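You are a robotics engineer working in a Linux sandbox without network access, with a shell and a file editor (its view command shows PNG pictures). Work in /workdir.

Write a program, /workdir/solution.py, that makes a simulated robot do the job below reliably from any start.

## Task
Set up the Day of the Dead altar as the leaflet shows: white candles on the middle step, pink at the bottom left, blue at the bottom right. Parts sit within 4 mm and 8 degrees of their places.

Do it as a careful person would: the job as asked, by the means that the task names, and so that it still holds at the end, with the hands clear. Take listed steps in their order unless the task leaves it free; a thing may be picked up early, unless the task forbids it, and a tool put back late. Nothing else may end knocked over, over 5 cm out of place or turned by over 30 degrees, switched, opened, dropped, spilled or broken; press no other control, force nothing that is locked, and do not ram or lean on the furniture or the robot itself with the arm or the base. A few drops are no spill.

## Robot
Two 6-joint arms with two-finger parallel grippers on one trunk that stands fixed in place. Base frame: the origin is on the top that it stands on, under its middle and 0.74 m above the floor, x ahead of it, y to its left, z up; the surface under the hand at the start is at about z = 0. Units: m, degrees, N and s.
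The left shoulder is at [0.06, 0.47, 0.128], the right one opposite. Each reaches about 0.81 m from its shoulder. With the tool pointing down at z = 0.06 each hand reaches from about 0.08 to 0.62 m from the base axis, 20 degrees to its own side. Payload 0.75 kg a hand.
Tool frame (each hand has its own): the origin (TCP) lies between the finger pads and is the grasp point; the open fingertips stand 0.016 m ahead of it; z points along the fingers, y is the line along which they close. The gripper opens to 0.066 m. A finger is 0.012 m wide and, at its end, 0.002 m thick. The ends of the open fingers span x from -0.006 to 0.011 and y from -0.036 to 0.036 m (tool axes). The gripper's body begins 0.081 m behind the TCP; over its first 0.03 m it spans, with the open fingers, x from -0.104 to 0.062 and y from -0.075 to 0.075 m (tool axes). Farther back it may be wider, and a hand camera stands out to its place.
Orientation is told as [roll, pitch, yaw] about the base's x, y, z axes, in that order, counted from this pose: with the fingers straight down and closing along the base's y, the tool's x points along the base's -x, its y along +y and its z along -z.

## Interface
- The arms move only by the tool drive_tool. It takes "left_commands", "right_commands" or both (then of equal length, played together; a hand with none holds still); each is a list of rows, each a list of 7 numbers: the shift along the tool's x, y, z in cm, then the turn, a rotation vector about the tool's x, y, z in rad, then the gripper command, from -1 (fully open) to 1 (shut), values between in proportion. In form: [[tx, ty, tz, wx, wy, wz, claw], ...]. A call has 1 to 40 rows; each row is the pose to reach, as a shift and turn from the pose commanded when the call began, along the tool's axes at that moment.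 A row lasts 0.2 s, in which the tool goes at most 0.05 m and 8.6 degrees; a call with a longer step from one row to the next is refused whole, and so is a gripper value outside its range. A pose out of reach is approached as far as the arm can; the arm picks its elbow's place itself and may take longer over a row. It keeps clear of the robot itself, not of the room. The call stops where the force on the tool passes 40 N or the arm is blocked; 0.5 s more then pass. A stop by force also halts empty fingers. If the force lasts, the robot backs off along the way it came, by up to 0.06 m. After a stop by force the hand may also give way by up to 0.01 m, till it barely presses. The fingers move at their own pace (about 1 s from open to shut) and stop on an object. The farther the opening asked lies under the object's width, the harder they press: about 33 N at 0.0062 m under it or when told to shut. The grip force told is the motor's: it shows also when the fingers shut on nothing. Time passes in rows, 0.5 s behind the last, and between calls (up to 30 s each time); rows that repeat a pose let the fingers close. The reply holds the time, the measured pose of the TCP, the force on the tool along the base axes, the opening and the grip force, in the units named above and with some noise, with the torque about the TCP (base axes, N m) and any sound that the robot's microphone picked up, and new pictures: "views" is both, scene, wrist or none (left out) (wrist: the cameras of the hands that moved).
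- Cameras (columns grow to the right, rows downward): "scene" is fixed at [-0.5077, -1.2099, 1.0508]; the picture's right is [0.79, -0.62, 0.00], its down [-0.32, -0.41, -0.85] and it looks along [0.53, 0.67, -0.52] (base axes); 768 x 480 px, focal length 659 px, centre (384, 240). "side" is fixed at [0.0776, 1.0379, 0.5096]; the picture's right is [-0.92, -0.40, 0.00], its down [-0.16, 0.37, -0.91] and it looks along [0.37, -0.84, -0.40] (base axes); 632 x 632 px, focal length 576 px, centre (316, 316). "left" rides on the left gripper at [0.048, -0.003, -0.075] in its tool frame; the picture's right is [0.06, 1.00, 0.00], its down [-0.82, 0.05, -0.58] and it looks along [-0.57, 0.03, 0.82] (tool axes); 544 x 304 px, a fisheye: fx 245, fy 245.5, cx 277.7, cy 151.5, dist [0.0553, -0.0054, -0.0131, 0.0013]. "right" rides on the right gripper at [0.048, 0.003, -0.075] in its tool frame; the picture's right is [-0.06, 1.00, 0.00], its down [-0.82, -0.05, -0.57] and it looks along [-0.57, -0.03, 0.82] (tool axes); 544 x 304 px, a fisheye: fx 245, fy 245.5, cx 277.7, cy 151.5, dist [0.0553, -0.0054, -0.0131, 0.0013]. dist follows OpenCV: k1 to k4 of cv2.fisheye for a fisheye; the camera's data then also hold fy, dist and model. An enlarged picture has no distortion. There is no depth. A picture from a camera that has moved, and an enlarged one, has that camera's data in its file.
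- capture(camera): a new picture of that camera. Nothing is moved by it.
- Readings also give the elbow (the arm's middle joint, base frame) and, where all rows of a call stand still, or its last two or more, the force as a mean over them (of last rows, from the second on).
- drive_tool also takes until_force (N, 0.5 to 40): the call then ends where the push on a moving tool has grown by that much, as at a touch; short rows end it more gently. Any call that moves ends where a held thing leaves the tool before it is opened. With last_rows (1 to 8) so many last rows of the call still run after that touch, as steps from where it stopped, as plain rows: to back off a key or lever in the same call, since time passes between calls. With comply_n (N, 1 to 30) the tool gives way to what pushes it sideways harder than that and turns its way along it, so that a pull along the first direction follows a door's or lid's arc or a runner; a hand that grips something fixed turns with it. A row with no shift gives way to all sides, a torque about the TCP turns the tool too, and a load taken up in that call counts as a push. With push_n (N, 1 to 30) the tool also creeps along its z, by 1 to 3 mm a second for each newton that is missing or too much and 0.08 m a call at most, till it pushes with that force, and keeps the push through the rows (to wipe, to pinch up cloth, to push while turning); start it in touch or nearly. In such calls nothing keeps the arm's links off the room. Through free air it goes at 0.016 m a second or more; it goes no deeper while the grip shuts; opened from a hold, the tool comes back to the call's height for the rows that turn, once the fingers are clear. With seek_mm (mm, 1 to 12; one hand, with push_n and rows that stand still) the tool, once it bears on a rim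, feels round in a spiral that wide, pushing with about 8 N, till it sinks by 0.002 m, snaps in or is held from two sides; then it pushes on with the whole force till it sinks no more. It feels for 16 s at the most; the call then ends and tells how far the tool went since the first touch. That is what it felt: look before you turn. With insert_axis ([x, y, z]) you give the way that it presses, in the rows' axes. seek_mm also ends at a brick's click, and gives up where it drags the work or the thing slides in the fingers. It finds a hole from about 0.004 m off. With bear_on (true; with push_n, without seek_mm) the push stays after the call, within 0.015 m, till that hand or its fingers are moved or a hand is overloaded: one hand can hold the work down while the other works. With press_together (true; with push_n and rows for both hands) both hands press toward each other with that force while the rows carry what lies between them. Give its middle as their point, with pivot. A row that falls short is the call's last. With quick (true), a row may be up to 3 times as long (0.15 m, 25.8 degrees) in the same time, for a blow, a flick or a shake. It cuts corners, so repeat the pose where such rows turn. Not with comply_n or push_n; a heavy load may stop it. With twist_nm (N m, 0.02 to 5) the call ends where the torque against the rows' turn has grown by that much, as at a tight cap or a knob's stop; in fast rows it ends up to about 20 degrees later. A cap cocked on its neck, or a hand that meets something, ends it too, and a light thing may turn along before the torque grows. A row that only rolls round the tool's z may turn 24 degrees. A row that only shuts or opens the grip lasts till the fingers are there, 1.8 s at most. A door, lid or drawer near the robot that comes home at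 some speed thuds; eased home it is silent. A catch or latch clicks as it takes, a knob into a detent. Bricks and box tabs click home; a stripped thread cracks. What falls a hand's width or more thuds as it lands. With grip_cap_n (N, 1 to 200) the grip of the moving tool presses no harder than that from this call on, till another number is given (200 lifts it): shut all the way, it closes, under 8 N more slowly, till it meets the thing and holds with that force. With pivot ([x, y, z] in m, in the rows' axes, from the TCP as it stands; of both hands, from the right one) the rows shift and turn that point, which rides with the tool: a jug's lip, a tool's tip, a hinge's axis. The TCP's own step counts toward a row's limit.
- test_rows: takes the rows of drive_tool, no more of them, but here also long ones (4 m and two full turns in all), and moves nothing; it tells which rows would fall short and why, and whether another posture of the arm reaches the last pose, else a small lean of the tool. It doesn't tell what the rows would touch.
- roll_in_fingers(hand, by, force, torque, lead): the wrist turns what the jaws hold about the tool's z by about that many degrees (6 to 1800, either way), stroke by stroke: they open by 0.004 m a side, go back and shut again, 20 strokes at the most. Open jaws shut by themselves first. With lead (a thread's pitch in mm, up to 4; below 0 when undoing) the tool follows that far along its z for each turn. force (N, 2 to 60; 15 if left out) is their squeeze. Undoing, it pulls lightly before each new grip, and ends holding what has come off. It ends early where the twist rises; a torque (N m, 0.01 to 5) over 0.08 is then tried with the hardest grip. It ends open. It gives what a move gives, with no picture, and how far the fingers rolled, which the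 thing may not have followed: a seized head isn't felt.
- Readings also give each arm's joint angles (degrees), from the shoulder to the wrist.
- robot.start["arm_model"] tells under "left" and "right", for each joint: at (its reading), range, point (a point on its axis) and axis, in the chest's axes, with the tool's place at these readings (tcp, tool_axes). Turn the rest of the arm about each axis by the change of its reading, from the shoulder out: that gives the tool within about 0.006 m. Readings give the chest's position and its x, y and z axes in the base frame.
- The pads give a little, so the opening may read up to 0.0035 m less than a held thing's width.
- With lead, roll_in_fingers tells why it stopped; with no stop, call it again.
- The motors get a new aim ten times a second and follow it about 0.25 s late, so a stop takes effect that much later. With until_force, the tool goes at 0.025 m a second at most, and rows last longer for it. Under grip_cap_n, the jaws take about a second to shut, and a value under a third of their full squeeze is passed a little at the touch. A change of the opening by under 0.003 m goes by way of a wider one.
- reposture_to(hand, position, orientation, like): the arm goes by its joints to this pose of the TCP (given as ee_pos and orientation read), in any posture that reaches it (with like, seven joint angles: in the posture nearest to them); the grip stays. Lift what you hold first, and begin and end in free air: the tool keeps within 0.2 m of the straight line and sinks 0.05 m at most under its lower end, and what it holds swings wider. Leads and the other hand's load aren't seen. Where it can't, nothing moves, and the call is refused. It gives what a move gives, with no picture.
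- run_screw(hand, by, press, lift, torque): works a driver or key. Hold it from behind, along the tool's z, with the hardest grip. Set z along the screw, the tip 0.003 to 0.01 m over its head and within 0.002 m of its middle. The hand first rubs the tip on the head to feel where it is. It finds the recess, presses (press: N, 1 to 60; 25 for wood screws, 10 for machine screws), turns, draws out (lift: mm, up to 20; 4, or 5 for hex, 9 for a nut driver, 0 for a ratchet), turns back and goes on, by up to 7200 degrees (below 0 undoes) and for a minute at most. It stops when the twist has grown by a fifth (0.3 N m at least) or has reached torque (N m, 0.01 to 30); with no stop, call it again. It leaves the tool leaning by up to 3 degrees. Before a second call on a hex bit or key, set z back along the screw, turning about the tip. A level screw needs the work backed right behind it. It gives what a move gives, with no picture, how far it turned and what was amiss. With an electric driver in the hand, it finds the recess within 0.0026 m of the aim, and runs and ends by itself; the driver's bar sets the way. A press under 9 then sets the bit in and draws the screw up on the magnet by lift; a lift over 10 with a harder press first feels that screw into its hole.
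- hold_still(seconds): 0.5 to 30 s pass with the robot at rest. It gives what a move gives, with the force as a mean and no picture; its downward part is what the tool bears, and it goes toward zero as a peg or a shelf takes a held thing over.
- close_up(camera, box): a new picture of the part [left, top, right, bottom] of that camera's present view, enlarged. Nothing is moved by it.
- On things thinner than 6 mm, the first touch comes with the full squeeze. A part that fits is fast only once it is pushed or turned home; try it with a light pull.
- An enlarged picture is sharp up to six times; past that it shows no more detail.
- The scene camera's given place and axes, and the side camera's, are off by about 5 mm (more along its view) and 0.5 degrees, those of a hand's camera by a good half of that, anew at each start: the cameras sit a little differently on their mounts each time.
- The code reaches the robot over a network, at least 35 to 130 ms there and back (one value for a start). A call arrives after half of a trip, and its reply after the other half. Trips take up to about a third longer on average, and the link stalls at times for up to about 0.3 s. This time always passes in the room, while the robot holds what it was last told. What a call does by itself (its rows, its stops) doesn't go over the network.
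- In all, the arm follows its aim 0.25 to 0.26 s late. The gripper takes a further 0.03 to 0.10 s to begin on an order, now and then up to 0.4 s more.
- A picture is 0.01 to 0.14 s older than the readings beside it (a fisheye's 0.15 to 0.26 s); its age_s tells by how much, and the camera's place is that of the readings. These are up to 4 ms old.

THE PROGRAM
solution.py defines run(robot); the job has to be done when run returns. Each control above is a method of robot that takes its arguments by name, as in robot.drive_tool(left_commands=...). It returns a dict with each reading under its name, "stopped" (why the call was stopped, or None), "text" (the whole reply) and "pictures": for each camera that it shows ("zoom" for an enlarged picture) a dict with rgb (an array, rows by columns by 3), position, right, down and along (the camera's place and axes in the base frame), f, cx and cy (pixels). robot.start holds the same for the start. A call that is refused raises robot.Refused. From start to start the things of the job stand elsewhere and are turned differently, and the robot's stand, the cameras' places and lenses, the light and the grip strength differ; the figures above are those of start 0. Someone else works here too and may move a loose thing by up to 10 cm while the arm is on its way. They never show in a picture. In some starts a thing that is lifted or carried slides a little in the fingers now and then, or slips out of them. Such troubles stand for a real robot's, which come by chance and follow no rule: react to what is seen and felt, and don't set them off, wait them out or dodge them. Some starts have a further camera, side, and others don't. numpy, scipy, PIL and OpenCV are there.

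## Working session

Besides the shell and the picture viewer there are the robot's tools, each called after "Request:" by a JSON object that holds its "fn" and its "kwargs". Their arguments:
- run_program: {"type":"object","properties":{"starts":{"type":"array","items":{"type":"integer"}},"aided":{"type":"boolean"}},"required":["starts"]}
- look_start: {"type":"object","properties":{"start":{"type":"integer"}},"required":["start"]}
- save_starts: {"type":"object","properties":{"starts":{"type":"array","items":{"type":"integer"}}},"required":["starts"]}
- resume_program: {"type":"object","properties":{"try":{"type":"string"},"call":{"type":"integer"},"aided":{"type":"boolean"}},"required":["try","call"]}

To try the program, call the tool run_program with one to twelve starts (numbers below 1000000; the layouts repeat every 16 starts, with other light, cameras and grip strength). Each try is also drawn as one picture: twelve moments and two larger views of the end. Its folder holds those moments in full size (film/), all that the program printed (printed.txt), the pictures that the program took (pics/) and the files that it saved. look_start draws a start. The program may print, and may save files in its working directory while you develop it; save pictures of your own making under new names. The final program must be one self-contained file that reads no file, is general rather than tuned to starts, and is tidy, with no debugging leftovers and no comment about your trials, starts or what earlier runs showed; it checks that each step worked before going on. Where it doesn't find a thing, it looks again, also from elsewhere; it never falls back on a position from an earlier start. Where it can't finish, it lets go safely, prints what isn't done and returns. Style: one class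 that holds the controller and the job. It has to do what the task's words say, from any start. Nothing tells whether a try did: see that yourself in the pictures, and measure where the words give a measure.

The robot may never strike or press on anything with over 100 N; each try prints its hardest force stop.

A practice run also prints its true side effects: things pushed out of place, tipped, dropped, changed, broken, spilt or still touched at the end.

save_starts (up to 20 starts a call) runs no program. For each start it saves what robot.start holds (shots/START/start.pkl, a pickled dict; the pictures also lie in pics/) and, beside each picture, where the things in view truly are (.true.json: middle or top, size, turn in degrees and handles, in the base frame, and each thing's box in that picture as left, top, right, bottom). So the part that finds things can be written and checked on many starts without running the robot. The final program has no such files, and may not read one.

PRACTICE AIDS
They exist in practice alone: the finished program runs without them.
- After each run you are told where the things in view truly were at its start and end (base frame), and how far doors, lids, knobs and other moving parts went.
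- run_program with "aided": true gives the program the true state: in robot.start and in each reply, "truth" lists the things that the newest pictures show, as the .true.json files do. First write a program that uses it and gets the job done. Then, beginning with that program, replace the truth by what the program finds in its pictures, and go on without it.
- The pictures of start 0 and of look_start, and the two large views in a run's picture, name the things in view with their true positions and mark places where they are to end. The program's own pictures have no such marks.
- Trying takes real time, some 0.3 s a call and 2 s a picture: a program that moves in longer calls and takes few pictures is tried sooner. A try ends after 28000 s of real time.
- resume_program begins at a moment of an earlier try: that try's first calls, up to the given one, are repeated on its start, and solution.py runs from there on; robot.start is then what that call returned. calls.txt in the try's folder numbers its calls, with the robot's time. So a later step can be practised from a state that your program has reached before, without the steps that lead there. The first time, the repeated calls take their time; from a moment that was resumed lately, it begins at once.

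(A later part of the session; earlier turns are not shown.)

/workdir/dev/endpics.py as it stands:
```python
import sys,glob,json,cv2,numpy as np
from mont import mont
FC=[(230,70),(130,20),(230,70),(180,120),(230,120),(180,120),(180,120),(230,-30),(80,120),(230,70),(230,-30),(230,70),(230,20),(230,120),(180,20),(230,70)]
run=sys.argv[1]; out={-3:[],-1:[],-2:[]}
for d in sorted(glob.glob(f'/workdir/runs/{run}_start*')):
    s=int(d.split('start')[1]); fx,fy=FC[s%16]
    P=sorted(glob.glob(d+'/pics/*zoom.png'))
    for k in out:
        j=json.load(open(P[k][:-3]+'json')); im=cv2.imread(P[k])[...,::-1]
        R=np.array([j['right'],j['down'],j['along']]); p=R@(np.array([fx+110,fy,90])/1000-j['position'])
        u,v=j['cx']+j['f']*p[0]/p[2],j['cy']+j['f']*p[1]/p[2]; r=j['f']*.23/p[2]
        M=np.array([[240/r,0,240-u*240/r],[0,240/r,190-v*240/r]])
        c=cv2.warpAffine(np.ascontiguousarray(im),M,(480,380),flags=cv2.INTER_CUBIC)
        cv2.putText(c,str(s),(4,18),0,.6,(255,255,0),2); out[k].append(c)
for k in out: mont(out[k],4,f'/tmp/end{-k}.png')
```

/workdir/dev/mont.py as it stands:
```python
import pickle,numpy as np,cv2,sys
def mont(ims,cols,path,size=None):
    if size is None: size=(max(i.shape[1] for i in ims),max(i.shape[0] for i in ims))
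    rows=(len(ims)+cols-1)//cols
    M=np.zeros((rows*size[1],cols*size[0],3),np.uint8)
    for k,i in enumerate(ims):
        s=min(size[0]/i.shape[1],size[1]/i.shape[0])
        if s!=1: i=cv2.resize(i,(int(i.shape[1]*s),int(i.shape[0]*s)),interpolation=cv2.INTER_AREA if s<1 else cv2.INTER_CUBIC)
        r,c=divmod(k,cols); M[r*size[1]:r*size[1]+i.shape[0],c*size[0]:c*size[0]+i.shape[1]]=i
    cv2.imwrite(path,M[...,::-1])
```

View /tmp/end3.png

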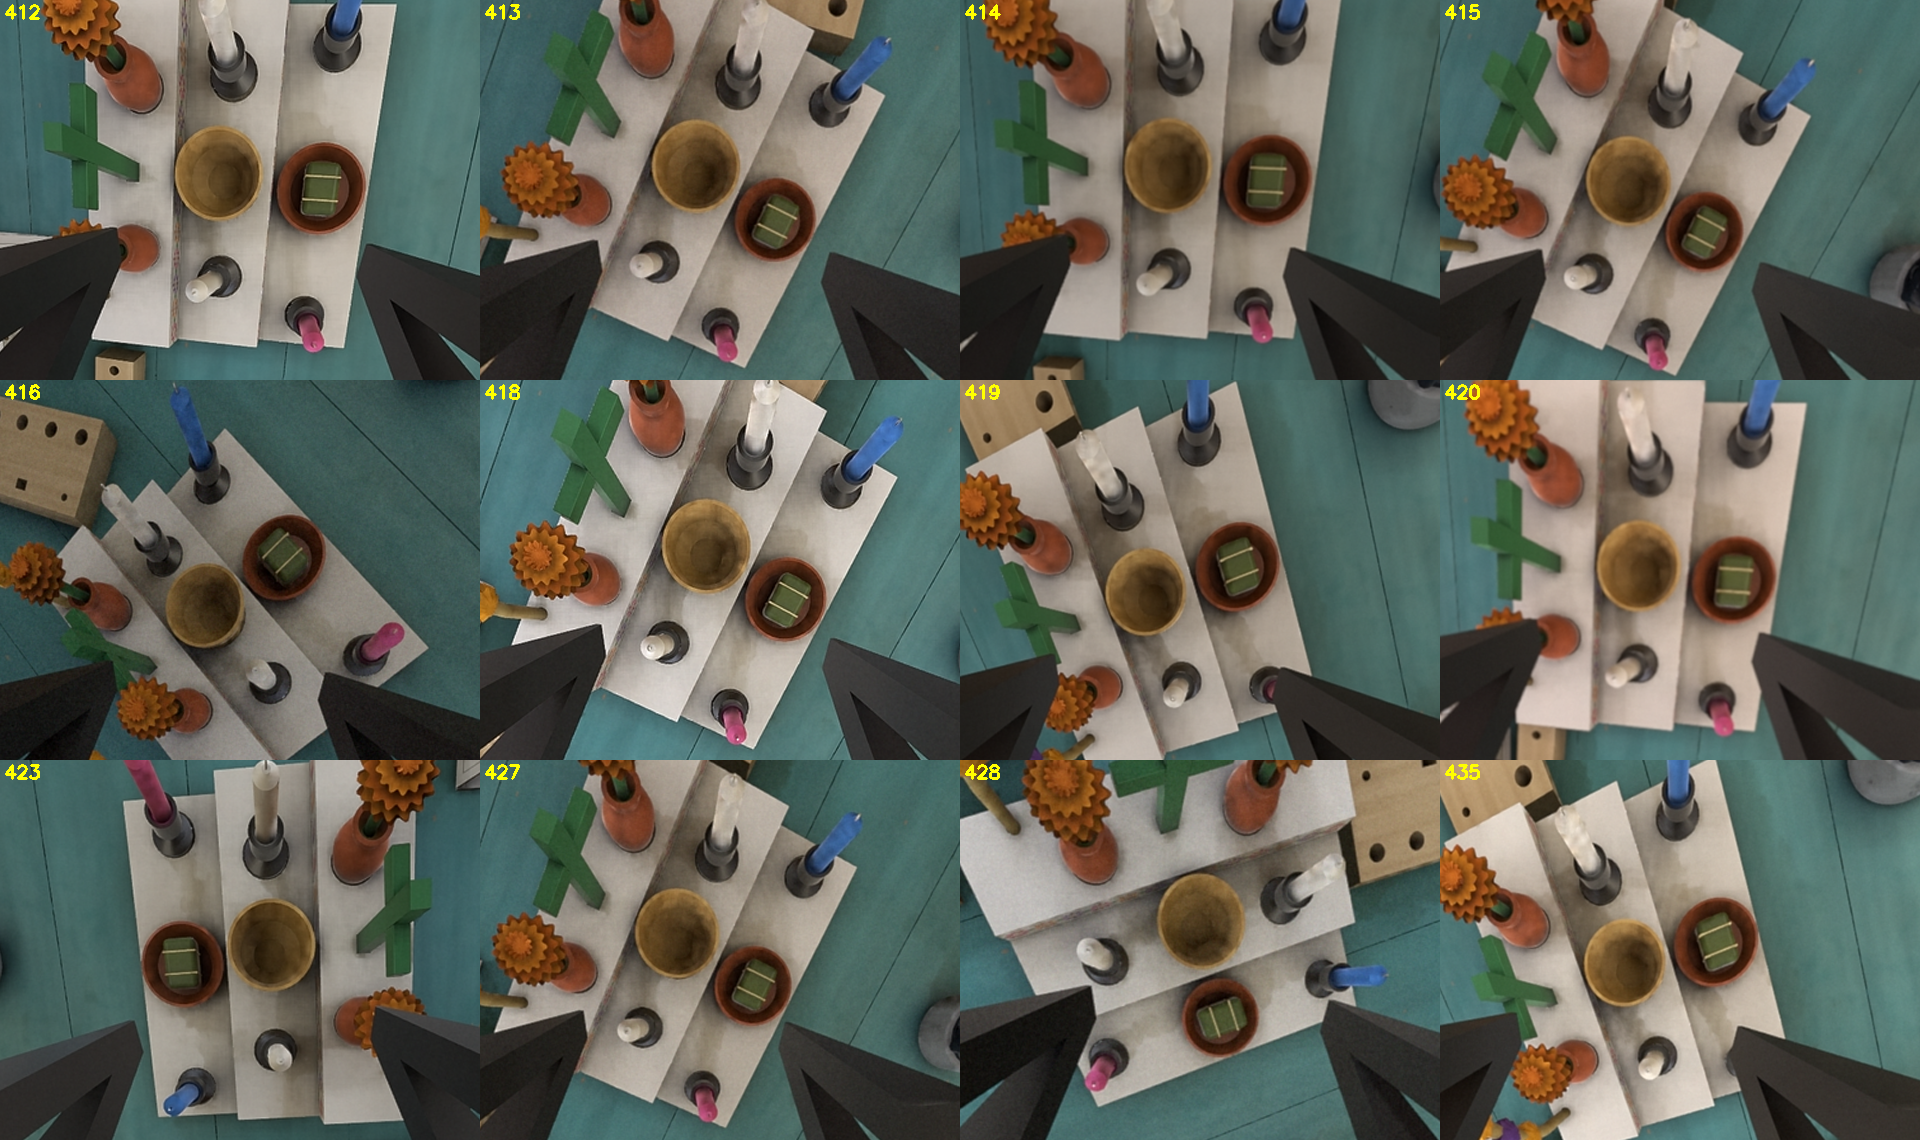

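```bash
cd /workdir/dev; cat endxy.py; ls /workdir; ls /workdir/tries 2>/dev/null | tail -15
```

```text
from dv import *
import json
FC=[(230,70),(130,20),(230,70),(180,120),(230,120),(180,120),(180,120),(230,-30),(80,120),(230,70),(230,-30),(230,70),(230,20),(230,120),(180,20),(230,70)]
_G=[]
for k,b,p,_ in LEAFLET: _G.append((np.eye(4) if b is None else _G[b])@shift(*p))
DRESSED=shape(*SHAPES['altar'].pieces,*[solid(apply(g,pc.corners),pc.colour) for l,g in zip(LEAFLET[1:16],_G[1:]) for pc in SHAPES[l[0]].pieces],rough=.8)
for d in sorted(glob.glob(f'/workdir/runs/{sys.argv[1]}_start*')):
    s=int(d.split('start')[1])
    A=AltarSetter(Record(Refused=KeyError,start=pickle.load(open(f'/workdir/shots/{s%16}/start.pkl','rb'))))
    A.altar=thing('altar',shift(*FC[s%16])); G=[]
    for k,b,p,_ in LEAFLET: G.append((A.altar.pose if b is None else G[b])@shift(*p))
    parts=[thing(l[0],g) for l,g in zip(LEAFLET,G)]; A.things=[A.altar]+parts; V=[]; Q=[]
    for p in sorted(glob.glob(d+'/pics/*zoom.png'))[-3:-2]:
        j=json.load(open(p[:-3]+'json'))
        v=Record(camera='left',rgb=cv2.GaussianBlur(np.ascontiguousarray(cv2.imread(p)[...,::-1]),(0,0),.6),focal=j['f'],centre=np.array([j['cx'],j['cy']])-.5,pose=A.camera_pose(j),depths={})
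        tool=v.pose@inv(A.arms[int(FC[s%16][1]<0)].mount); v.robot=[thing('finger',tool@shift(y=sd*33),f) for sd,f in FINGERS.items()]
        L=log_colour(v.rgb[::8,::8]).reshape(-1,3); L=L[np.ptp(L,axis=1)<.25]; L=L[L.sum(1).argsort()]
        v.white=A.cameras['left'].white=np.median(L[-len(L)//3:],0).astype('f4')
        # the whole dressed altar as one target for the coarse registration
        best=None
        for k in range(10):
            D=thing('dressed',A.altar.pose,DRESSED); D.pose=search([v],D,scatter(D,64,4,range(-8,9,2)),7)
            pv=shift(*middle(D)); rg=np.random.default_rng(k)
            if k: D.pose=pv@twist(rg.normal(size=6)*np.r_[4,4,8,2*DEG,2*DEG,DEG])@inv(pv)@D.pose
            for sp,bl in (((8,8,12,3,3,3),6),((4,4,6,1.5,1.5,1.5),4),((2,2,3,1,1,1),2.5)):
                D.pose=search([v],D,jiggle(D,sp,pv),bl)
            fit([v],D,[],(20,20,20,5,5,5),(10,8,6,4,3,2),pv)
            al=thing('altar',D.pose)
            for re in ((4,2,1),(3,2,1)):
                mv=al.pose@inv(A.altar.pose)
                q=fit([v],al,[thing(t.kind,mv@t.pose) for t in parts],(12,12,12,2,2,2),re,v.pose)[0]
            if best is None or q>best[0]: best=q,al.pose
            if q>.88: break
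        Q.append(round(best[0],2)); c=A.altar.pose@inv(best[1]); v.pose=c@v.pose
        for t in v.robot: t.pose=c@t.pose
        v.depths={}; A.balance(v)
        if best[0]>.85: V.append(v)
    O={}
    for i in (17,16,7):
        t,g=parts[i],G[i]
        if i==17: t.pose=shift(z=.5)@t.pose
        q=fit(V,t,A.others(t),(4,4,.1,.2,.2,6),(6,3,1.5,1),shift(*middle(t)))[0]
        O[t.kind]=(middle(t)-apply(g,t.shape.centre))[:2],np.degrees(untwist(inv(g)@t.pose)[5]),q
    print(s,'tamal %.1f mm (from plate %.1f) %.1f deg | plate %.1f |'%(norm(O['tamal'][0]),norm(O['tamal'][0]-O['plate'][0]),O['tamal'][1],norm(O['plate'][0])),O['tamal'][0].round(1),O['plate'][0].round(1),'bowl at',middle(parts[7])[:2].round(1),flush=True)
__pycache__
dev
pics
runs
shots
solution.py
start0
```

```bash
cd /workdir/runs; ls 044_start415 | head -20; tail -25 044_start415/printed.txt | cut -c1-220; ls 044_start415/pics | tail -12
```

```text
calls.txt
film
film.png
pics
printed.txt
solution.py
The altar is set up.
493_zoom.json
493_zoom.png
502_zoom.json
502_zoom.png
503_zoom.json
503_zoom.png
510_zoom.json
510_zoom.png
512_zoom.json
512_zoom.png
515_zoom.json
515_zoom.png
```

Request:
{"fn": "run_program", "kwargs": {"starts": [417,421,422,424,425,426,440,444,447,449,451,458]}}

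```text
start 417: the program ran to its end; ended at 1049 s after 432 calls; force stops 0; side effects: none; picture: runs/045_start417/film.png
truly, at the start (base frame, m): wooden cross middle [0.377, -0.361, 0.084], turned -103.0 degrees; clay candlestick middle [0.108, 0.091, 0.022], turned 124.0 degrees; altar candle middle [0.32, -0.272, 0.052], turned -103.0 degrees; clay candlestick middle [0.22, 0.5, 0.022], turned -151.0 degrees; altar candle middle [0.298, -0.369, 0.052], turned -103.0 degrees; clay candlestick middle [0.193, 0.366, 0.022], turned 25.0 degrees; altar candle middle [0.287, -0.418, 0.052], turned -103.0 degrees; clay candlestick middle [0.131, 0.267, 0.022], turned -70.0 degrees; altar candle middle [0.309, -0.32, 0.052], turned -103.0 degrees; bud vase middle [0.041, 0.214, 0.029], turned -98.0 degrees; paper marigold middle [0.51, -0.081, 0.014], turned 84.0 degrees; bud vase middle [0.3, 0.456, 0.029], turned -33.0 degrees; paper marigold middle [0.197, -0.186, 0.027], turned 140.0 degrees; cane arch middle [0.412, 0.345, 0.117], turned -89.0 degrees; vine ring middle [0.309, 0.297, 0.008], turned 109.0 degrees; gourd bowl middle [0.179, -0.329, 0.021], turned 28.0 degrees
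truly, at the end (base frame, m): wooden cross middle [0.36, 0.02, 0.136], turned -90.0 degrees; clay candlestick middle [0.275, -0.075, 0.081], turned -177.0 degrees; altar candle middle [0.275, 0.115, 0.127], turned -105.0 degrees; clay candlestick middle [0.179, -0.115, 0.049], turned -15.0 degrees; altar candle middle [0.275, -0.075, 0.127], turned -90.0 degrees; clay candlestick middle [0.18, 0.154, 0.049], turned -6.0 degrees; altar candle middle [0.179, 0.155, 0.095], turned 45.0 degrees; clay candlestick middle [0.275, 0.114, 0.081], turned -130.0 degrees; altar candle middle [0.179, -0.115, 0.095], turned -63.0 degrees; bud vase middle [0.352, -0.05, 0.12], turned -176.0 degrees; paper marigold middle [0.352, 0.09, 0.157], turned 78.0 degrees; bud vase middle [0.353, 0.089, 0.12], turned 72.0 degrees; paper marigold middle [0.352, -0.051, 0.157], turned -56.0 degrees; cane arch middle [0.39, 0.02, 0.169], turned -90.0 degrees; vine ring middle [0.274, 0.02, 0.067], turned 4.0 degrees; gourd bowl middle [0.274, 0.02, 0.088], turned 134.0 degrees
The altar is set up.

start 421: the program ran to its end; ended at 1205 s after 465 calls; force stops 1, the hardest at 40 N; side effects: none; picture: runs/045_start421/film.png
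truly, at the start (base frame, m): wooden cross middle [0.575, -0.126, 0.084], turned -96.0 degrees; clay candlestick middle [0.385, 0.576, 0.022], turned 71.0 degrees; altar candle middle [0.507, -0.044, 0.052], turned -96.0 degrees; clay candlestick middle [0.384, 0.43, 0.022], turned 96.0 degrees; altar candle middle [0.497, -0.144, 0.052], turned -96.0 degrees; clay candlestick middle [0.5, 0.275, 0.022], turned 90.0 degrees; altar candle middle [0.492, -0.193, 0.052], turned -96.0 degrees; clay candlestick middle [0.165, 0.363, 0.022], turned -25.0 degrees; altar candle middle [0.502, -0.094, 0.052], turned -96.0 degrees; bud vase middle [0.399, 0.339, 0.029], turned -29.0 degrees; paper marigold middle [0.189, -0.248, 0.014], turned 142.0 degrees; bud vase middle [0.21, 0.524, 0.029], turned 176.0 degrees; paper marigold middle [0.203, -0.127, 0.014], turned 88.0 degrees; cane arch middle [0.482, 0.473, 0.117], turned -87.0 degrees; vine ring middle [0.134, 0.26, 0.008], turned 178.0 degrees; gourd bowl middle [0.31, -0.367, 0.021], turned 169.0 degrees
truly, at the end (base frame, m): wooden cross middle [0.41, 0.12, 0.136], turned 88.0 degrees; clay candlestick middle [0.326, 0.215, 0.081], turned -20.0 degrees; altar candle middle [0.326, 0.025, 0.127], turned -121.0 degrees; clay candlestick middle [0.326, 0.025, 0.081], turned 68.0 degrees; altar candle middle [0.326, 0.216, 0.127], turned -35.0 degrees; clay candlestick middle [0.229, -0.015, 0.049], turned 131.0 degrees; altar candle middle [0.231, 0.257, 0.095], turned -137.0 degrees; clay candlestick middle [0.231, 0.256, 0.049], turned -71.0 degrees; altar candle middle [0.229, -0.015, 0.095], turned -66.0 degrees; bud vase middle [0.402, 0.05, 0.12], turned 92.0 degrees; paper marigold middle [0.403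, 0.051, 0.157], turned 115.0 degrees; bud vase middle [0.402, 0.189, 0.12], turned -75.0 degrees; paper marigold middle [0.402, 0.189, 0.157], turned 112.0 degrees; cane arch middle [0.437, 0.12, 0.169], turned -90.0 degrees; vine ring middle [0.325, 0.12, 0.067], turned 151.0 degrees; gourd bowl middle [0.325, 0.12, 0.088], turned -72.0 degrees
Setback: the left arm stopped: stopped in row 22 (left hand): the force on the tool passed its limit at 40 N (the readings are from after the stop); the commanded pose is now the measured one
The altar is set up.

start 422: the program ran to its end; ended at 1475 s after 547 calls; force stops 0; side effects: none; picture: runs/045_start422/film.png
truly, at the start (base frame, m): wooden cross middle [0.445, -0.205, 0.084], turned -90.0 degrees; clay candlestick middle [0.272, 0.311, 0.022], turned -108.0 degrees; altar candle middle [0.37, -0.13, 0.052], turned -90.0 degrees; clay candlestick middle [0.061, 0.229, 0.022], turned 111.0 degrees; altar candle middle [0.37, -0.23, 0.052], turned -90.0 degrees; clay candlestick middle [0.493, 0.129, 0.022], turned -88.0 degrees; altar candle middle [0.37, -0.28, 0.052], turned -90.0 degrees; clay candlestick middle [0.268, 0.415, 0.022], turned -34.0 degrees; altar candle middle [0.37, -0.18, 0.052], turned -90.0 degrees; bud vase middle [0.276, 0.489, 0.029], turned -106.0 degrees; paper marigold middle [0.577, 0.039, 0.013], turned 144.0 degrees; bud vase middle [0.349, 0.352, 0.029], turned -18.0 degrees; paper marigold middle [0.632, -0.229, 0.014], turned 61.0 degrees; cane arch middle [0.45, 0.466, 0.117], turned -91.0 degrees; vine ring middle [0.511, 0.206, 0.008], turned -88.0 degrees; gourd bowl middle [0.197, -0.238, 0.021], turned 176.0 degrees
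truly, at the end (base frame, m): wooden cross middle [0.41, 0.12, 0.136], turned 90.0 degrees; clay candlestick middle [0.326, 0.024, 0.081], turned -62.0 degrees; altar candle middle [0.327, 0.215, 0.127], turned -109.0 degrees; clay candlestick middle [0.231, 0.255, 0.049], turned 152.0 degrees; altar candle middle [0.326, 0.024, 0.127], turned -106.0 degrees; clay candlestick middle [0.327, 0.215, 0.081], turned -84.0 degrees; altar candle middle [0.231, 0.255, 0.095], turned -140.0 degrees; clay candlestick middle [0.229, -0.015, 0.049], turned -96.0 degrees; altar candle middle [0.23, -0.015, 0.095], turned -57.0 degrees; bud vase middle [0.402, 0.189, 0.12], turned -2.0 degrees; paper marigold middle [0.403, 0.189, 0.157], turned 136.0 degrees; bud vase middle [0.403, 0.049, 0.12], turned 88.0 degrees; paper marigold middle [0.402, 0.049, 0.157], turned 31.0 degrees; cane arch middle [0.443, 0.12, 0.169], turned -90.0 degrees; vine ring middle [0.326, 0.122, 0.067], turned 79.0 degrees; gourd bowl middle [0.326, 0.122, 0.088], turned -95.0 degrees
Setback: the fingers missed the candlestick
Setback: things have been moved
The altar is set up.

start 424: the program ran to its end; ended at 1198 s after 461 calls; force stops 0; side effects: none; picture: runs/045_start424/film.png
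truly, at the start (base frame, m): wooden cross middle [0.325, -0.227, 0.084], turned -91.0 degrees; clay candlestick middle [0.206, 0.492, 0.022], turned -169.0 degrees; altar candle middle [0.251, -0.151, 0.052], turned -91.0 degrees; clay candlestick middle [-0.052, 0.313, 0.022], turned 155.0 degrees; altar candle middle [0.249, -0.251, 0.052], turned -91.0 degrees; clay candlestick middle [0.408, 0.177, 0.022], turned 48.0 degrees; altar candle middle [0.248, -0.301, 0.052], turned -91.0 degrees; clay candlestick middle [0.268, 0.62, 0.022], turned -179.0 degrees; altar candle middle [0.25, -0.201, 0.052], turned -91.0 degrees; bud vase middle [0.186, 0.6, 0.029], turned 141.0 degrees; paper marigold middle [0.448, -0.203, 0.014], turned -3.0 degrees; bud vase middle [0.134, 0.347, 0.029], turned 178.0 degrees; paper marigold middle [0.488, 0.037, 0.014], turned 86.0 degrees; cane arch middle [0.367, 0.498, 0.117], turned -90.0 degrees; vine ring middle [0.256, 0.411, 0.008], turned -107.0 degrees; gourd bowl middle [0.106, -0.259, 0.021], turned 68.0 degrees
truly, at the end (base frame, m): wooden cross middle [0.31, 0.12, 0.136], turned 89.0 degrees; clay candlestick middle [0.13, 0.256, 0.049], turned 84.0 degrees; altar candle middle [0.226, 0.215, 0.127], turned -75.0 degrees; clay candlestick middle [0.129, -0.014, 0.049], turned -177.0 degrees; altar candle middle [0.225, 0.025, 0.127], turned -76.0 degrees; clay candlestick middle [0.225, 0.024, 0.081], turned -131.0 degrees; altar candle middle [0.13, 0.257, 0.095], turned 29.0 degrees; clay candlestick middle [0.226, 0.216, 0.081], turned 14.0 degrees; altar candle middle [0.129, -0.014, 0.095], turned -77.0 degrees; bud vase middle [0.303, 0.189, 0.12], turned -145.0 degrees; paper marigold middle [0.302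, 0.19, 0.157], turned 63.0 degrees; bud vase middle [0.303, 0.05, 0.12], turned 89.0 degrees; paper marigold middle [0.302, 0.05, 0.157], turned 65.0 degrees; cane arch middle [0.34, 0.12, 0.169], turned -90.0 degrees; vine ring middle [0.225, 0.121, 0.067], turned 178.0 degrees; gourd bowl middle [0.225, 0.121, 0.088], turned -174.0 degrees
Setback: things have been moved
The altar is set up.

start 425: the program ran to its end; ended at 1235 s after 457 calls; force stops 0; side effects: none; picture: runs/045_start425/film.png
truly, at the start (base frame, m): wooden cross middle [0.487, -0.3, 0.084], turned -92.0 degrees; clay candlestick middle [0.286, 0.525, 0.022], turned 34.0 degrees; altar candle middle [0.415, -0.222, 0.052], turned -92.0 degrees; clay candlestick middle [0.292, 0.303, 0.022], turned 14.0 degrees; altar candle middle [0.411, -0.322, 0.052], turned -92.0 degrees; clay candlestick middle [0.249, 0.443, 0.022], turned -162.0 degrees; altar candle middle [0.409, -0.371, 0.052], turned -92.0 degrees; clay candlestick middle [0.115, 0.223, 0.022], turned 26.0 degrees; altar candle middle [0.413, -0.272, 0.052], turned -92.0 degrees; bud vase middle [0.426, 0.422, 0.029], turned 85.0 degrees; paper marigold middle [0.529, -0.113, 0.013], turned -179.0 degrees; bud vase middle [0.381, 0.539, 0.029], turned -93.0 degrees; paper marigold middle [0.577, -0.174, 0.013], turned 160.0 degrees; cane arch middle [0.528, 0.453, 0.117], turned -90.0 degrees; vine ring middle [0.428, 0.319, 0.008], turned -98.0 degrees; gourd bowl middle [0.217, -0.34, 0.021], turned 87.0 degrees
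truly, at the end (base frame, m): wooden cross middle [0.46, 0.07, 0.136], turned 89.0 degrees; clay candlestick middle [0.375, -0.026, 0.081], turned -174.0 degrees; altar candle middle [0.377, 0.165, 0.127], turned 18.0 degrees; clay candlestick middle [0.377, 0.165, 0.081], turned -31.0 degrees; altar candle middle [0.376, -0.025, 0.127], turned -104.0 degrees; clay candlestick middle [0.282, -0.065, 0.049], turned 18.0 degrees; altar candle middle [0.28, 0.206, 0.095], turned -125.0 degrees; clay candlestick middle [0.28, 0.205, 0.049], turned 56.0 degrees; altar candle middle [0.281, -0.064, 0.095], turned -64.0 degrees; bud vase middle [0.453, -0.001, 0.12], turned 37.0 degrees; paper marigold middle [0.453, -0.001, 0.157], turned 84.0 degrees; bud vase middle [0.453, 0.14, 0.12], turned -17.0 degrees; paper marigold middle [0.453, 0.14, 0.157], turned 134.0 degrees; cane arch middle [0.49, 0.07, 0.169], turned -90.0 degrees; vine ring middle [0.374, 0.071, 0.067], turned 97.0 degrees; gourd bowl middle [0.374, 0.071, 0.088], turned -147.0 degrees
Setback: the arch is not seen in the fingers
Setback: the arch is not seen in the fingers
Setback: the arch has turned in the fingers
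Setback: no place to put the arch down
Setback: things have been moved
The altar is set up.

start 426: the program ran to its end; ended at 1211 s after 510 calls; force stops 0; side effects: none; picture: runs/045_start426/film.png
truly, at the start (base frame, m): wooden cross middle [0.454, -0.372, 0.084], turned -91.0 degrees; clay candlestick middle [0.381, 0.253, 0.022], turned 94.0 degrees; altar candle middle [0.38, -0.295, 0.052], turned -91.0 degrees; clay candlestick middle [0.276, 0.228, 0.022], turned 68.0 degrees; altar candle middle [0.379, -0.395, 0.052], turned -91.0 degrees; clay candlestick middle [0.146, 0.203, 0.022], turned 118.0 degrees; altar candle middle [0.378, -0.445, 0.052], turned -91.0 degrees; clay candlestick middle [0.358, 0.432, 0.022], turned -59.0 degrees; altar candle middle [0.38, -0.345, 0.052], turned -91.0 degrees; bud vase middle [0.147, 0.339, 0.029], turned -162.0 degrees; paper marigold middle [0.656, -0.486, 0.013], turned -61.0 degrees; bud vase middle [0.208, 0.095, 0.029], turned -168.0 degrees; paper marigold middle [0.431, -0.262, 0.032], turned 146.0 degrees; cane arch middle [0.531, 0.338, 0.117], turned -92.0 degrees; vine ring middle [0.591, -0.053, 0.008], turned 90.0 degrees; gourd bowl middle [0.241, -0.462, 0.021], turned -68.0 degrees
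truly, at the end (base frame, m): wooden cross middle [0.46, -0.03, 0.136], turned -90.0 degrees; clay candlestick middle [0.375, 0.065, 0.081], turned -8.0 degrees; altar candle middle [0.375, 0.065, 0.127], turned -12.0 degrees; clay candlestick middle [0.281, 0.105, 0.049], turned 56.0 degrees; altar candle middle [0.375, -0.125, 0.127], turned -110.0 degrees; clay candlestick middle [0.375, -0.126, 0.081], turned 64.0 degrees; altar candle middle [0.281, 0.105, 0.095], turned -58.0 degrees; clay candlestick middle [0.28, -0.166, 0.049], turned -55.0 degrees; altar candle middle [0.281, -0.166, 0.095], turned -46.0 degrees; bud vase middle [0.452, 0.039, 0.12], turned 21.0 degrees; paper marigold middle [0.452, -0.099, 0.157], turned 67.0 degrees; bud vase middle [0.453, -0.1, 0.12], turned -152.0 degrees; paper marigold middle [0.452, 0.04, 0.157], turned -75.0 degrees; cane arch middle [0.49, -0.03, 0.169], turned -90.0 degrees; vine ring middle [0.375, -0.029, 0.067], turned -100.0 degrees; gourd bowl middle [0.375, -0.029, 0.088], turned 87.0 degrees
The altar is set up.

start 440: the program ran to its end; ended at 1276 s after 494 calls; force stops 0; side effects: none; picture: runs/045_start440/film.png
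truly, at the start (base frame, m): wooden cross middle [0.325, -0.227, 0.084], turned -91.0 degrees; clay candlestick middle [0.206, 0.492, 0.022], turned -169.0 degrees; altar candle middle [0.251, -0.151, 0.052], turned -91.0 degrees; clay candlestick middle [-0.052, 0.313, 0.022], turned 155.0 degrees; altar candle middle [0.249, -0.251, 0.052], turned -91.0 degrees; clay candlestick middle [0.408, 0.177, 0.022], turned 48.0 degrees; altar candle middle [0.248, -0.301, 0.052], turned -91.0 degrees; clay candlestick middle [0.268, 0.62, 0.022], turned -179.0 degrees; altar candle middle [0.25, -0.201, 0.052], turned -91.0 degrees; bud vase middle [0.186, 0.6, 0.029], turned 141.0 degrees; paper marigold middle [0.448, -0.203, 0.014], turned -3.0 degrees; bud vase middle [0.134, 0.347, 0.029], turned 178.0 degrees; paper marigold middle [0.488, 0.037, 0.014], turned 86.0 degrees; cane arch middle [0.367, 0.498, 0.117], turned -90.0 degrees; vine ring middle [0.256, 0.411, 0.008], turned -107.0 degrees; gourd bowl middle [0.106, -0.259, 0.021], turned 68.0 degrees
truly, at the end (base frame, m): wooden cross middle [0.31, 0.12, 0.136], turned 90.0 degrees; clay candlestick middle [0.131, 0.255, 0.049], turned 86.0 degrees; altar candle middle [0.226, 0.215, 0.127], turned -61.0 degrees; clay candlestick middle [0.13, -0.016, 0.049], turned -176.0 degrees; altar candle middle [0.225, 0.026, 0.127], turned -78.0 degrees; clay candlestick middle [0.225, 0.026, 0.081], turned -134.0 degrees; altar candle middle [0.131, 0.255, 0.095], turned -120.0 degrees; clay candlestick middle [0.226, 0.216, 0.081], turned 15.0 degrees; altar candle middle [0.13, -0.015, 0.095], turned -70.0 degrees; bud vase middle [0.303, 0.189, 0.12], turned -147.0 degrees; paper marigold middle [0.303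, 0.19, 0.157], turned 80.0 degrees; bud vase middle [0.302, 0.05, 0.12], turned 89.0 degrees; paper marigold middle [0.302, 0.05, 0.157], turned 70.0 degrees; cane arch middle [0.34, 0.12, 0.169], turned -90.0 degrees; vine ring middle [0.226, 0.121, 0.067], turned -179.0 degrees; gourd bowl middle [0.226, 0.121, 0.088], turned -174.0 degrees
Setback: things have been moved
Setback: things have been moved
The altar is set up.

start 444: the program ran to its end; ended at 1224 s after 459 calls; force stops 0; side effects: none; picture: runs/045_start444/film.png
truly, at the start (base frame, m): wooden cross middle [0.465, -0.287, 0.084], turned -92.0 degrees; clay candlestick middle [0.307, 0.251, 0.022], turned 31.0 degrees; altar candle middle [0.392, -0.209, 0.052], turned -92.0 degrees; clay candlestick middle [0.102, 0.18, 0.022], turned -102.0 degrees; altar candle middle [0.389, -0.309, 0.052], turned -92.0 degrees; clay candlestick middle [0.204, 0.054, 0.022], turned 174.0 degrees; altar candle middle [0.387, -0.359, 0.052], turned -92.0 degrees; clay candlestick middle [0.224, 0.326, 0.022], turned -29.0 degrees; altar candle middle [0.391, -0.259, 0.052], turned -92.0 degrees; bud vase middle [0.252, 0.405, 0.029], turned 98.0 degrees; paper marigold middle [0.586, -0.321, 0.014], turned -147.0 degrees; bud vase middle [0.435, 0.255, 0.029], turned 165.0 degrees; paper marigold middle [0.611, -0.192, 0.014], turned 107.0 degrees; cane arch middle [0.51, 0.367, 0.117], turned -92.0 degrees; vine ring middle [0.604, -0.037, 0.008], turned 145.0 degrees; gourd bowl middle [0.412, -0.526, 0.021], turned 124.0 degrees
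truly, at the end (base frame, m): wooden cross middle [0.46, 0.02, 0.136], turned 90.0 degrees; clay candlestick middle [0.281, 0.155, 0.049], turned 15.0 degrees; altar candle middle [0.375, 0.114, 0.127], turned 6.0 degrees; clay candlestick middle [0.374, -0.075, 0.081], turned -119.0 degrees; altar candle middle [0.375, -0.074, 0.127], turned -118.0 degrees; clay candlestick middle [0.375, 0.114, 0.081], turned 140.0 degrees; altar candle middle [0.281, 0.155, 0.095], turned 32.0 degrees; clay candlestick middle [0.281, -0.115, 0.049], turned 45.0 degrees; altar candle middle [0.282, -0.115, 0.095], turned -61.0 degrees; bud vase middle [0.452, 0.09, 0.12], turned -128.0 degrees; paper marigold middle [0.452, 0.088, 0.157], turned 113.0 degrees; bud vase middle [0.453, -0.05, 0.12], turned -130.0 degrees; paper marigold middle [0.453, -0.049, 0.157], turned 126.0 degrees; cane arch middle [0.49, 0.02, 0.169], turned -90.0 degrees; vine ring middle [0.374, 0.019, 0.067], turned 58.0 degrees; gourd bowl middle [0.374, 0.019, 0.088], turned -129.0 degrees
Setback: the fingers do not get to the ring
Setback: things have been moved
The altar is set up.

start 447: the program ran to its end; ended at 1201 s after 496 calls; force stops 0; side effects: none; picture: runs/045_start447/film.png
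truly, at the start (base frame, m): wooden cross middle [0.526, -0.232, 0.084], turned -87.0 degrees; clay candlestick middle [0.409, 0.416, 0.022], turned 25.0 degrees; altar candle middle [0.447, -0.161, 0.052], turned -87.0 degrees; clay candlestick middle [0.438, 0.569, 0.022], turned 87.0 degrees; altar candle middle [0.453, -0.261, 0.052], turned -87.0 degrees; clay candlestick middle [0.611, 0.077, 0.022], turned 91.0 degrees; altar candle middle [0.456, -0.311, 0.052], turned -87.0 degrees; clay candlestick middle [0.32, 0.337, 0.022], turned -67.0 degrees; altar candle middle [0.45, -0.211, 0.052], turned -87.0 degrees; bud vase middle [0.45, 0.497, 0.029], turned 16.0 degrees; paper marigold middle [0.314, -0.142, 0.013], turned 115.0 degrees; bud vase middle [0.175, 0.343, 0.029], turned -67.0 degrees; paper marigold middle [0.114, -0.091, 0.014], turned 70.0 degrees; cane arch middle [0.515, 0.405, 0.117], turned -90.0 degrees; vine ring middle [0.411, 0.302, 0.008], turned -69.0 degrees; gourd bowl middle [0.227, -0.357, 0.021], turned 9.0 degrees
truly, at the end (base frame, m): wooden cross middle [0.46, 0.07, 0.136], turned 88.0 degrees; clay candlestick middle [0.281, 0.205, 0.049], turned -5.0 degrees; altar candle middle [0.376, 0.165, 0.127], turned -14.0 degrees; clay candlestick middle [0.376, 0.165, 0.081], turned -1.0 degrees; altar candle middle [0.375, -0.025, 0.127], turned -108.0 degrees; clay candlestick middle [0.375, -0.025, 0.081], turned 1.0 degrees; altar candle middle [0.281, 0.206, 0.095], turned -132.0 degrees; clay candlestick middle [0.28, -0.066, 0.049], turned -95.0 degrees; altar candle middle [0.28, -0.065, 0.095], turned -55.0 degrees; bud vase middle [0.452, 0.001, 0.12], turned -56.0 degrees; paper marigold middle [0.452,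 0.0, 0.157], turned 90.0 degrees; bud vase middle [0.453, 0.14, 0.12], turned -170.0 degrees; paper marigold middle [0.452, 0.14, 0.157], turned 105.0 degrees; cane arch middle [0.49, 0.07, 0.169], turned -90.0 degrees; vine ring middle [0.377, 0.07, 0.067], turned 98.0 degrees; gourd bowl middle [0.377, 0.07, 0.088], turned 142.0 degrees
The altar is set up.

start 449: the program ran to its end; ended at 1040 s after 418 calls; force stops 0; side effects: none; picture: runs/045_start449/film.png
truly, at the start (base frame, m): wooden cross middle [0.377, -0.361, 0.084], turned -103.0 degrees; clay candlestick middle [0.108, 0.091, 0.022], turned 124.0 degrees; altar candle middle [0.32, -0.271, 0.052], turned -103.0 degrees; clay candlestick middle [0.22, 0.5, 0.022], turned -151.0 degrees; altar candle middle [0.298, -0.369, 0.052], turned -103.0 degrees; clay candlestick middle [0.193, 0.366, 0.022], turned 25.0 degrees; altar candle middle [0.287, -0.418, 0.052], turned -103.0 degrees; clay candlestick middle [0.131, 0.267, 0.022], turned -70.0 degrees; altar candle middle [0.309, -0.32, 0.052], turned -103.0 degrees; bud vase middle [0.041, 0.214, 0.029], turned -98.0 degrees; paper marigold middle [0.51, -0.081, 0.014], turned 84.0 degrees; bud vase middle [0.299, 0.456, 0.029], turned -33.0 degrees; paper marigold middle [0.197, -0.186, 0.027], turned 140.0 degrees; cane arch middle [0.412, 0.345, 0.117], turned -89.0 degrees; vine ring middle [0.309, 0.297, 0.008], turned 109.0 degrees; gourd bowl middle [0.179, -0.329, 0.021], turned 28.0 degrees
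truly, at the end (base frame, m): wooden cross middle [0.36, 0.02, 0.136], turned -90.0 degrees; clay candlestick middle [0.275, -0.074, 0.081], turned -178.0 degrees; altar candle middle [0.274, 0.115, 0.127], turned -111.0 degrees; clay candlestick middle [0.181, -0.114, 0.049], turned -15.0 degrees; altar candle middle [0.275, -0.074, 0.127], turned -93.0 degrees; clay candlestick middle [0.18, 0.155, 0.049], turned -20.0 degrees; altar candle middle [0.18, 0.155, 0.095], turned -139.0 degrees; clay candlestick middle [0.274, 0.115, 0.081], turned -131.0 degrees; altar candle middle [0.18, -0.114, 0.095], turned -65.0 degrees; bud vase middle [0.352, -0.048, 0.12], turned -159.0 degrees; paper marigold middle [0.354, -0.049, 0.157], turned 81.0 degrees; bud vase middle [0.352, 0.089, 0.12], turned 67.0 degrees; paper marigold middle [0.352, 0.087, 0.157], turned -66.0 degrees; cane arch middle [0.387, 0.02, 0.169], turned -90.0 degrees; vine ring middle [0.275, 0.02, 0.067], turned 50.0 degrees; gourd bowl middle [0.275, 0.02, 0.088], turned 137.0 degrees
The altar is set up.

start 451: the program ran to its end; ended at 1173 s after 472 calls; force stops 0; side effects: none; picture: runs/045_start451/film.png
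truly, at the start (base frame, m): wooden cross middle [0.449, -0.184, 0.084], turned -87.0 degrees; clay candlestick middle [0.112, 0.04, 0.022], turned -152.0 degrees; altar candle middle [0.371, -0.112, 0.052], turned -87.0 degrees; clay candlestick middle [0.311, 0.436, 0.022], turned 54.0 degrees; altar candle middle [0.376, -0.212, 0.052], turned -87.0 degrees; clay candlestick middle [0.049, 0.172, 0.022], turned 107.0 degrees; altar candle middle [0.378, -0.262, 0.052], turned -87.0 degrees; clay candlestick middle [0.139, 0.58, 0.022], turned -44.0 degrees; altar candle middle [0.373, -0.162, 0.052], turned -87.0 degrees; bud vase middle [0.275, 0.33, 0.029], turned 118.0 degrees; paper marigold middle [0.177, -0.279, 0.014], turned -135.0 degrees; bud vase middle [0.489, 0.268, 0.029], turned 168.0 degrees; paper marigold middle [0.303, -0.351, 0.013], turned -115.0 degrees; cane arch middle [0.483, 0.45, 0.117], turned -94.0 degrees; vine ring middle [0.502, 0.17, 0.008], turned 165.0 degrees; gourd bowl middle [0.199, -0.133, 0.021], turned -88.0 degrees
truly, at the end (base frame, m): wooden cross middle [0.41, 0.12, 0.136], turned 90.0 degrees; clay candlestick middle [0.325, 0.216, 0.081], turned -139.0 degrees; altar candle middle [0.325, 0.216, 0.127], turned -89.0 degrees; clay candlestick middle [0.232, 0.254, 0.049], turned 11.0 degrees; altar candle middle [0.326, 0.024, 0.127], turned -104.0 degrees; clay candlestick middle [0.326, 0.024, 0.081], turned 169.0 degrees; altar candle middle [0.232, 0.255, 0.095], turned -146.0 degrees; clay candlestick middle [0.23, -0.014, 0.049], turned 90.0 degrees; altar candle middle [0.231, -0.014, 0.095], turned -60.0 degrees; bud vase middle [0.402, 0.188, 0.12], turned -121.0 degrees; paper marigold middle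 [0.402, 0.189, 0.157], turned 117.0 degrees; bud vase middle [0.403, 0.05, 0.12], turned -56.0 degrees; paper marigold middle [0.403, 0.051, 0.157], turned 82.0 degrees; cane arch middle [0.44, 0.12, 0.169], turned -90.0 degrees; vine ring middle [0.327, 0.12, 0.067], turned -179.0 degrees; gourd bowl middle [0.326, 0.121, 0.088], turned -58.0 degrees
The altar is set up.

start 458: the program ran to its end; ended at 1165 s after 473 calls; force stops 0; side effects: none; picture: runs/045_start458/film.png
truly, at the start (base frame, m): wooden cross middle [0.454, -0.372, 0.084], turned -91.0 degrees; clay candlestick middle [0.381, 0.254, 0.022], turned 94.0 degrees; altar candle middle [0.381, -0.295, 0.052], turned -91.0 degrees; clay candlestick middle [0.276, 0.228, 0.022], turned 68.0 degrees; altar candle middle [0.379, -0.395, 0.052], turned -91.0 degrees; clay candlestick middle [0.146, 0.203, 0.022], turned 118.0 degrees; altar candle middle [0.378, -0.445, 0.052], turned -91.0 degrees; clay candlestick middle [0.358, 0.432, 0.022], turned -59.0 degrees; altar candle middle [0.38, -0.345, 0.052], turned -91.0 degrees; bud vase middle [0.147, 0.339, 0.029], turned -162.0 degrees; paper marigold middle [0.656, -0.486, 0.013], turned -61.0 degrees; bud vase middle [0.208, 0.095, 0.029], turned -168.0 degrees; paper marigold middle [0.431, -0.262, 0.032], turned 146.0 degrees; cane arch middle [0.531, 0.338, 0.117], turned -92.0 degrees; vine ring middle [0.591, -0.053, 0.008], turned 90.0 degrees; gourd bowl middle [0.241, -0.462, 0.021], turned -68.0 degrees
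truly, at the end (base frame, m): wooden cross middle [0.46, -0.03, 0.136], turned -89.0 degrees; clay candlestick middle [0.375, 0.064, 0.081], turned 50.0 degrees; altar candle middle [0.376, 0.064, 0.127], turned -11.0 degrees; clay candlestick middle [0.282, 0.105, 0.049], turned 54.0 degrees; altar candle middle [0.377, -0.125, 0.127], turned -116.0 degrees; clay candlestick middle [0.376, -0.126, 0.081], turned 57.0 degrees; altar candle middle [0.282, 0.105, 0.095], turned -58.0 degrees; clay candlestick middle [0.28, -0.164, 0.049], turned -59.0 degrees; altar candle middle [0.28, -0.164, 0.095], turned -52.0 degrees; bud vase middle [0.451, 0.04, 0.12], turned 22.0 degrees; paper marigold middle [0.454, -0.099, 0.157], turned 73.0 degrees; bud vase middle [0.452, -0.099, 0.12], turned -150.0 degrees; paper marigold middle [0.45, 0.041, 0.157], turned -106.0 degrees; cane arch middle [0.49, -0.03, 0.169], turned -90.0 degrees; vine ring middle [0.375, -0.028, 0.067], turned -106.0 degrees; gourd bowl middle [0.376, -0.028, 0.088], turned 81.0 degrees
The altar is set up.
```

```bash
cd /workdir/dev && python - 045 < endpics.py; python - 045 < endxy.py; cd ../runs; head -90 045_start425/calls.txt | cut -c1-170
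```

```text
417 tamal 3.4 mm (from plate 1.5) -2.4 deg | plate 2.0 | [ 3.4 -0.1] [ 2.  -0.6] bowl at [274.2  20.5]
421 tamal 1.9 mm (from plate 0.5) 1.8 deg | plate 1.4 | [0.9 1.7] [0.7 1.2] bowl at [325.1 120.4]
422 tamal 1.8 mm (from plate 1.9) 0.0 deg | plate 0.6 | [ 1.8 -0.1] [-0.  -0.6] bowl at [326. 122.]
424 tamal 1.1 mm (from plate 0.6) -2.6 deg | plate 0.8 | [ 1.1 -0.1] [ 0.6 -0.5] bowl at [224.7 121.3]
425 tamal 2.0 mm (from plate 0.1) 0.9 deg | plate 1.9 | [1.7 0.9] [1.6 1. ] bowl at [374.9  72. ]
426 tamal 2.8 mm (from plate 1.5) 1.4 deg | plate 2.2 | [2.7 0.9] [1.4 1.7] bowl at [375.7 -29.2]
440 tamal 3.5 mm (from plate 2.3) -0.4 deg | plate 1.5 | [ 3.4 -0.7] [ 1.1 -1. ] bowl at [225.4 121.8]
444 tamal 1.8 mm (from plate 1.2) -1.2 deg | plate 0.8 | [ 1.7 -0.6] [0.7 0.2] bowl at [374.1  19.1]
447 tamal 2.5 mm (from plate 3.4) -0.7 deg | plate 1.5 | [2.3 0.9] [-1.1  1.1] bowl at [376.3  69.6]
449 tamal 1.2 mm (from plate 1.1) -2.1 deg | plate 1.1 | [0.3 1.1] [-0.8  0.8] bowl at [275.   19.9]
451 tamal 2.0 mm (from plate 2.5) -1.0 deg | plate 0.7 | [2.  0.4] [-0.6  0.4] bowl at [326.3 120.4]
458 tamal 2.2 mm (from plate 0.7) -0.4 deg | plate 1.4 | [2.1 0.6] [1.4 0.4] bowl at [375.7 -28.3]
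1 0.8 s reposture_to
2 2.6 s drive_tool
3 3.4 s reposture_to
4 5.3 s drive_tool
5 8.1 s drive_tool
6 8.9 s reposture_to
7 11.8 s drive_tool
8 12.6 s reposture_to
9 18.7 s drive_tool
10 18.8 s close_up
11 19.2 s close_up
12 26.1 s drive_tool
13 26.2 s close_up
14 29.8 s drive_tool
15 29.9 s close_up
16 34.0 s drive_tool
17 34.1 s close_up
18 40.1 s drive_tool
19 40.2 s close_up
20 46.7 s drive_tool
21 46.8 s close_up
22 52.3 s drive_tool
23 52.4 s close_up
24 57.5 s drive_tool
25 57.6 s close_up
26 62.6 s drive_tool
27 62.7 s close_up
28 66.0 s drive_tool
29 66.1 s close_up
30 68.8 s drive_tool
31 68.9 s close_up
32 71.7 s drive_tool
33 71.7 s close_up
34 78.6 s drive_tool
35 84.9 s drive_tool
36 85.0 s close_up
37 87.7 s drive_tool
38 87.8 s close_up
39 93.3 s drive_tool
40 93.4 s close_up
41 97.5 s drive_tool
42 97.6 s close_up
43 101.6 s drive_tool
44 101.7 s close_up
45 106.2 s drive_tool
46 106.3 s close_up
47 110.8 s drive_tool
48 110.9 s close_up
49 115.8 s drive_tool
50 115.9 s close_up
51 120.6 s drive_tool
52 120.7 s close_up
53 124.1 s drive_tool
54 124.2 s close_up
55 126.9 s drive_tool
56 127.0 s close_up
57 129.7 s drive_tool
58 129.8 s close_up
59 136.8 s drive_tool
60 172.8 s drive_tool
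61 177.2 s drive_tool
62 177.4 s close_up
63 181.3 s drive_tool
64 183.3 s drive_tool
65 187.3 s drive_tool
66 192.8 s drive_tool
67 192.9 s close_up
68 193.1 s close_up
69 201.7 s drive_tool
70 202.5 s reposture_to
71 204.5 s drive_tool
72 206.4 s drive_tool
73 210.8 s drive_tool
74 212.6 s drive_tool
75 212.8 s close_up
76 212.9 s close_up
77 219.6 s drive_tool
78 220.4 s reposture_to
79 226.0 s drive_tool
80 227.9 s drive_tool
81 228.0 s close_up
82 228.2 s close_up
83 235.9 s drive_tool
84 236.8 s reposture_to
85 240.5 s drive_tool
86 243.6 s drive_tool
87 250.1 s drive_tool
88 250.2 s close_up
89 250.4 s close_up
90 254.0 s drive_tool
```

```bash
cd /workdir/runs; grep -n -i -B8 -A6 "passed its limit\|stopped" 045_start421/calls.txt | cut -c1-200 | head -60; wc /workdir/solution.py
```

```text
  1821  12420 101208 /workdir/solution.py
```

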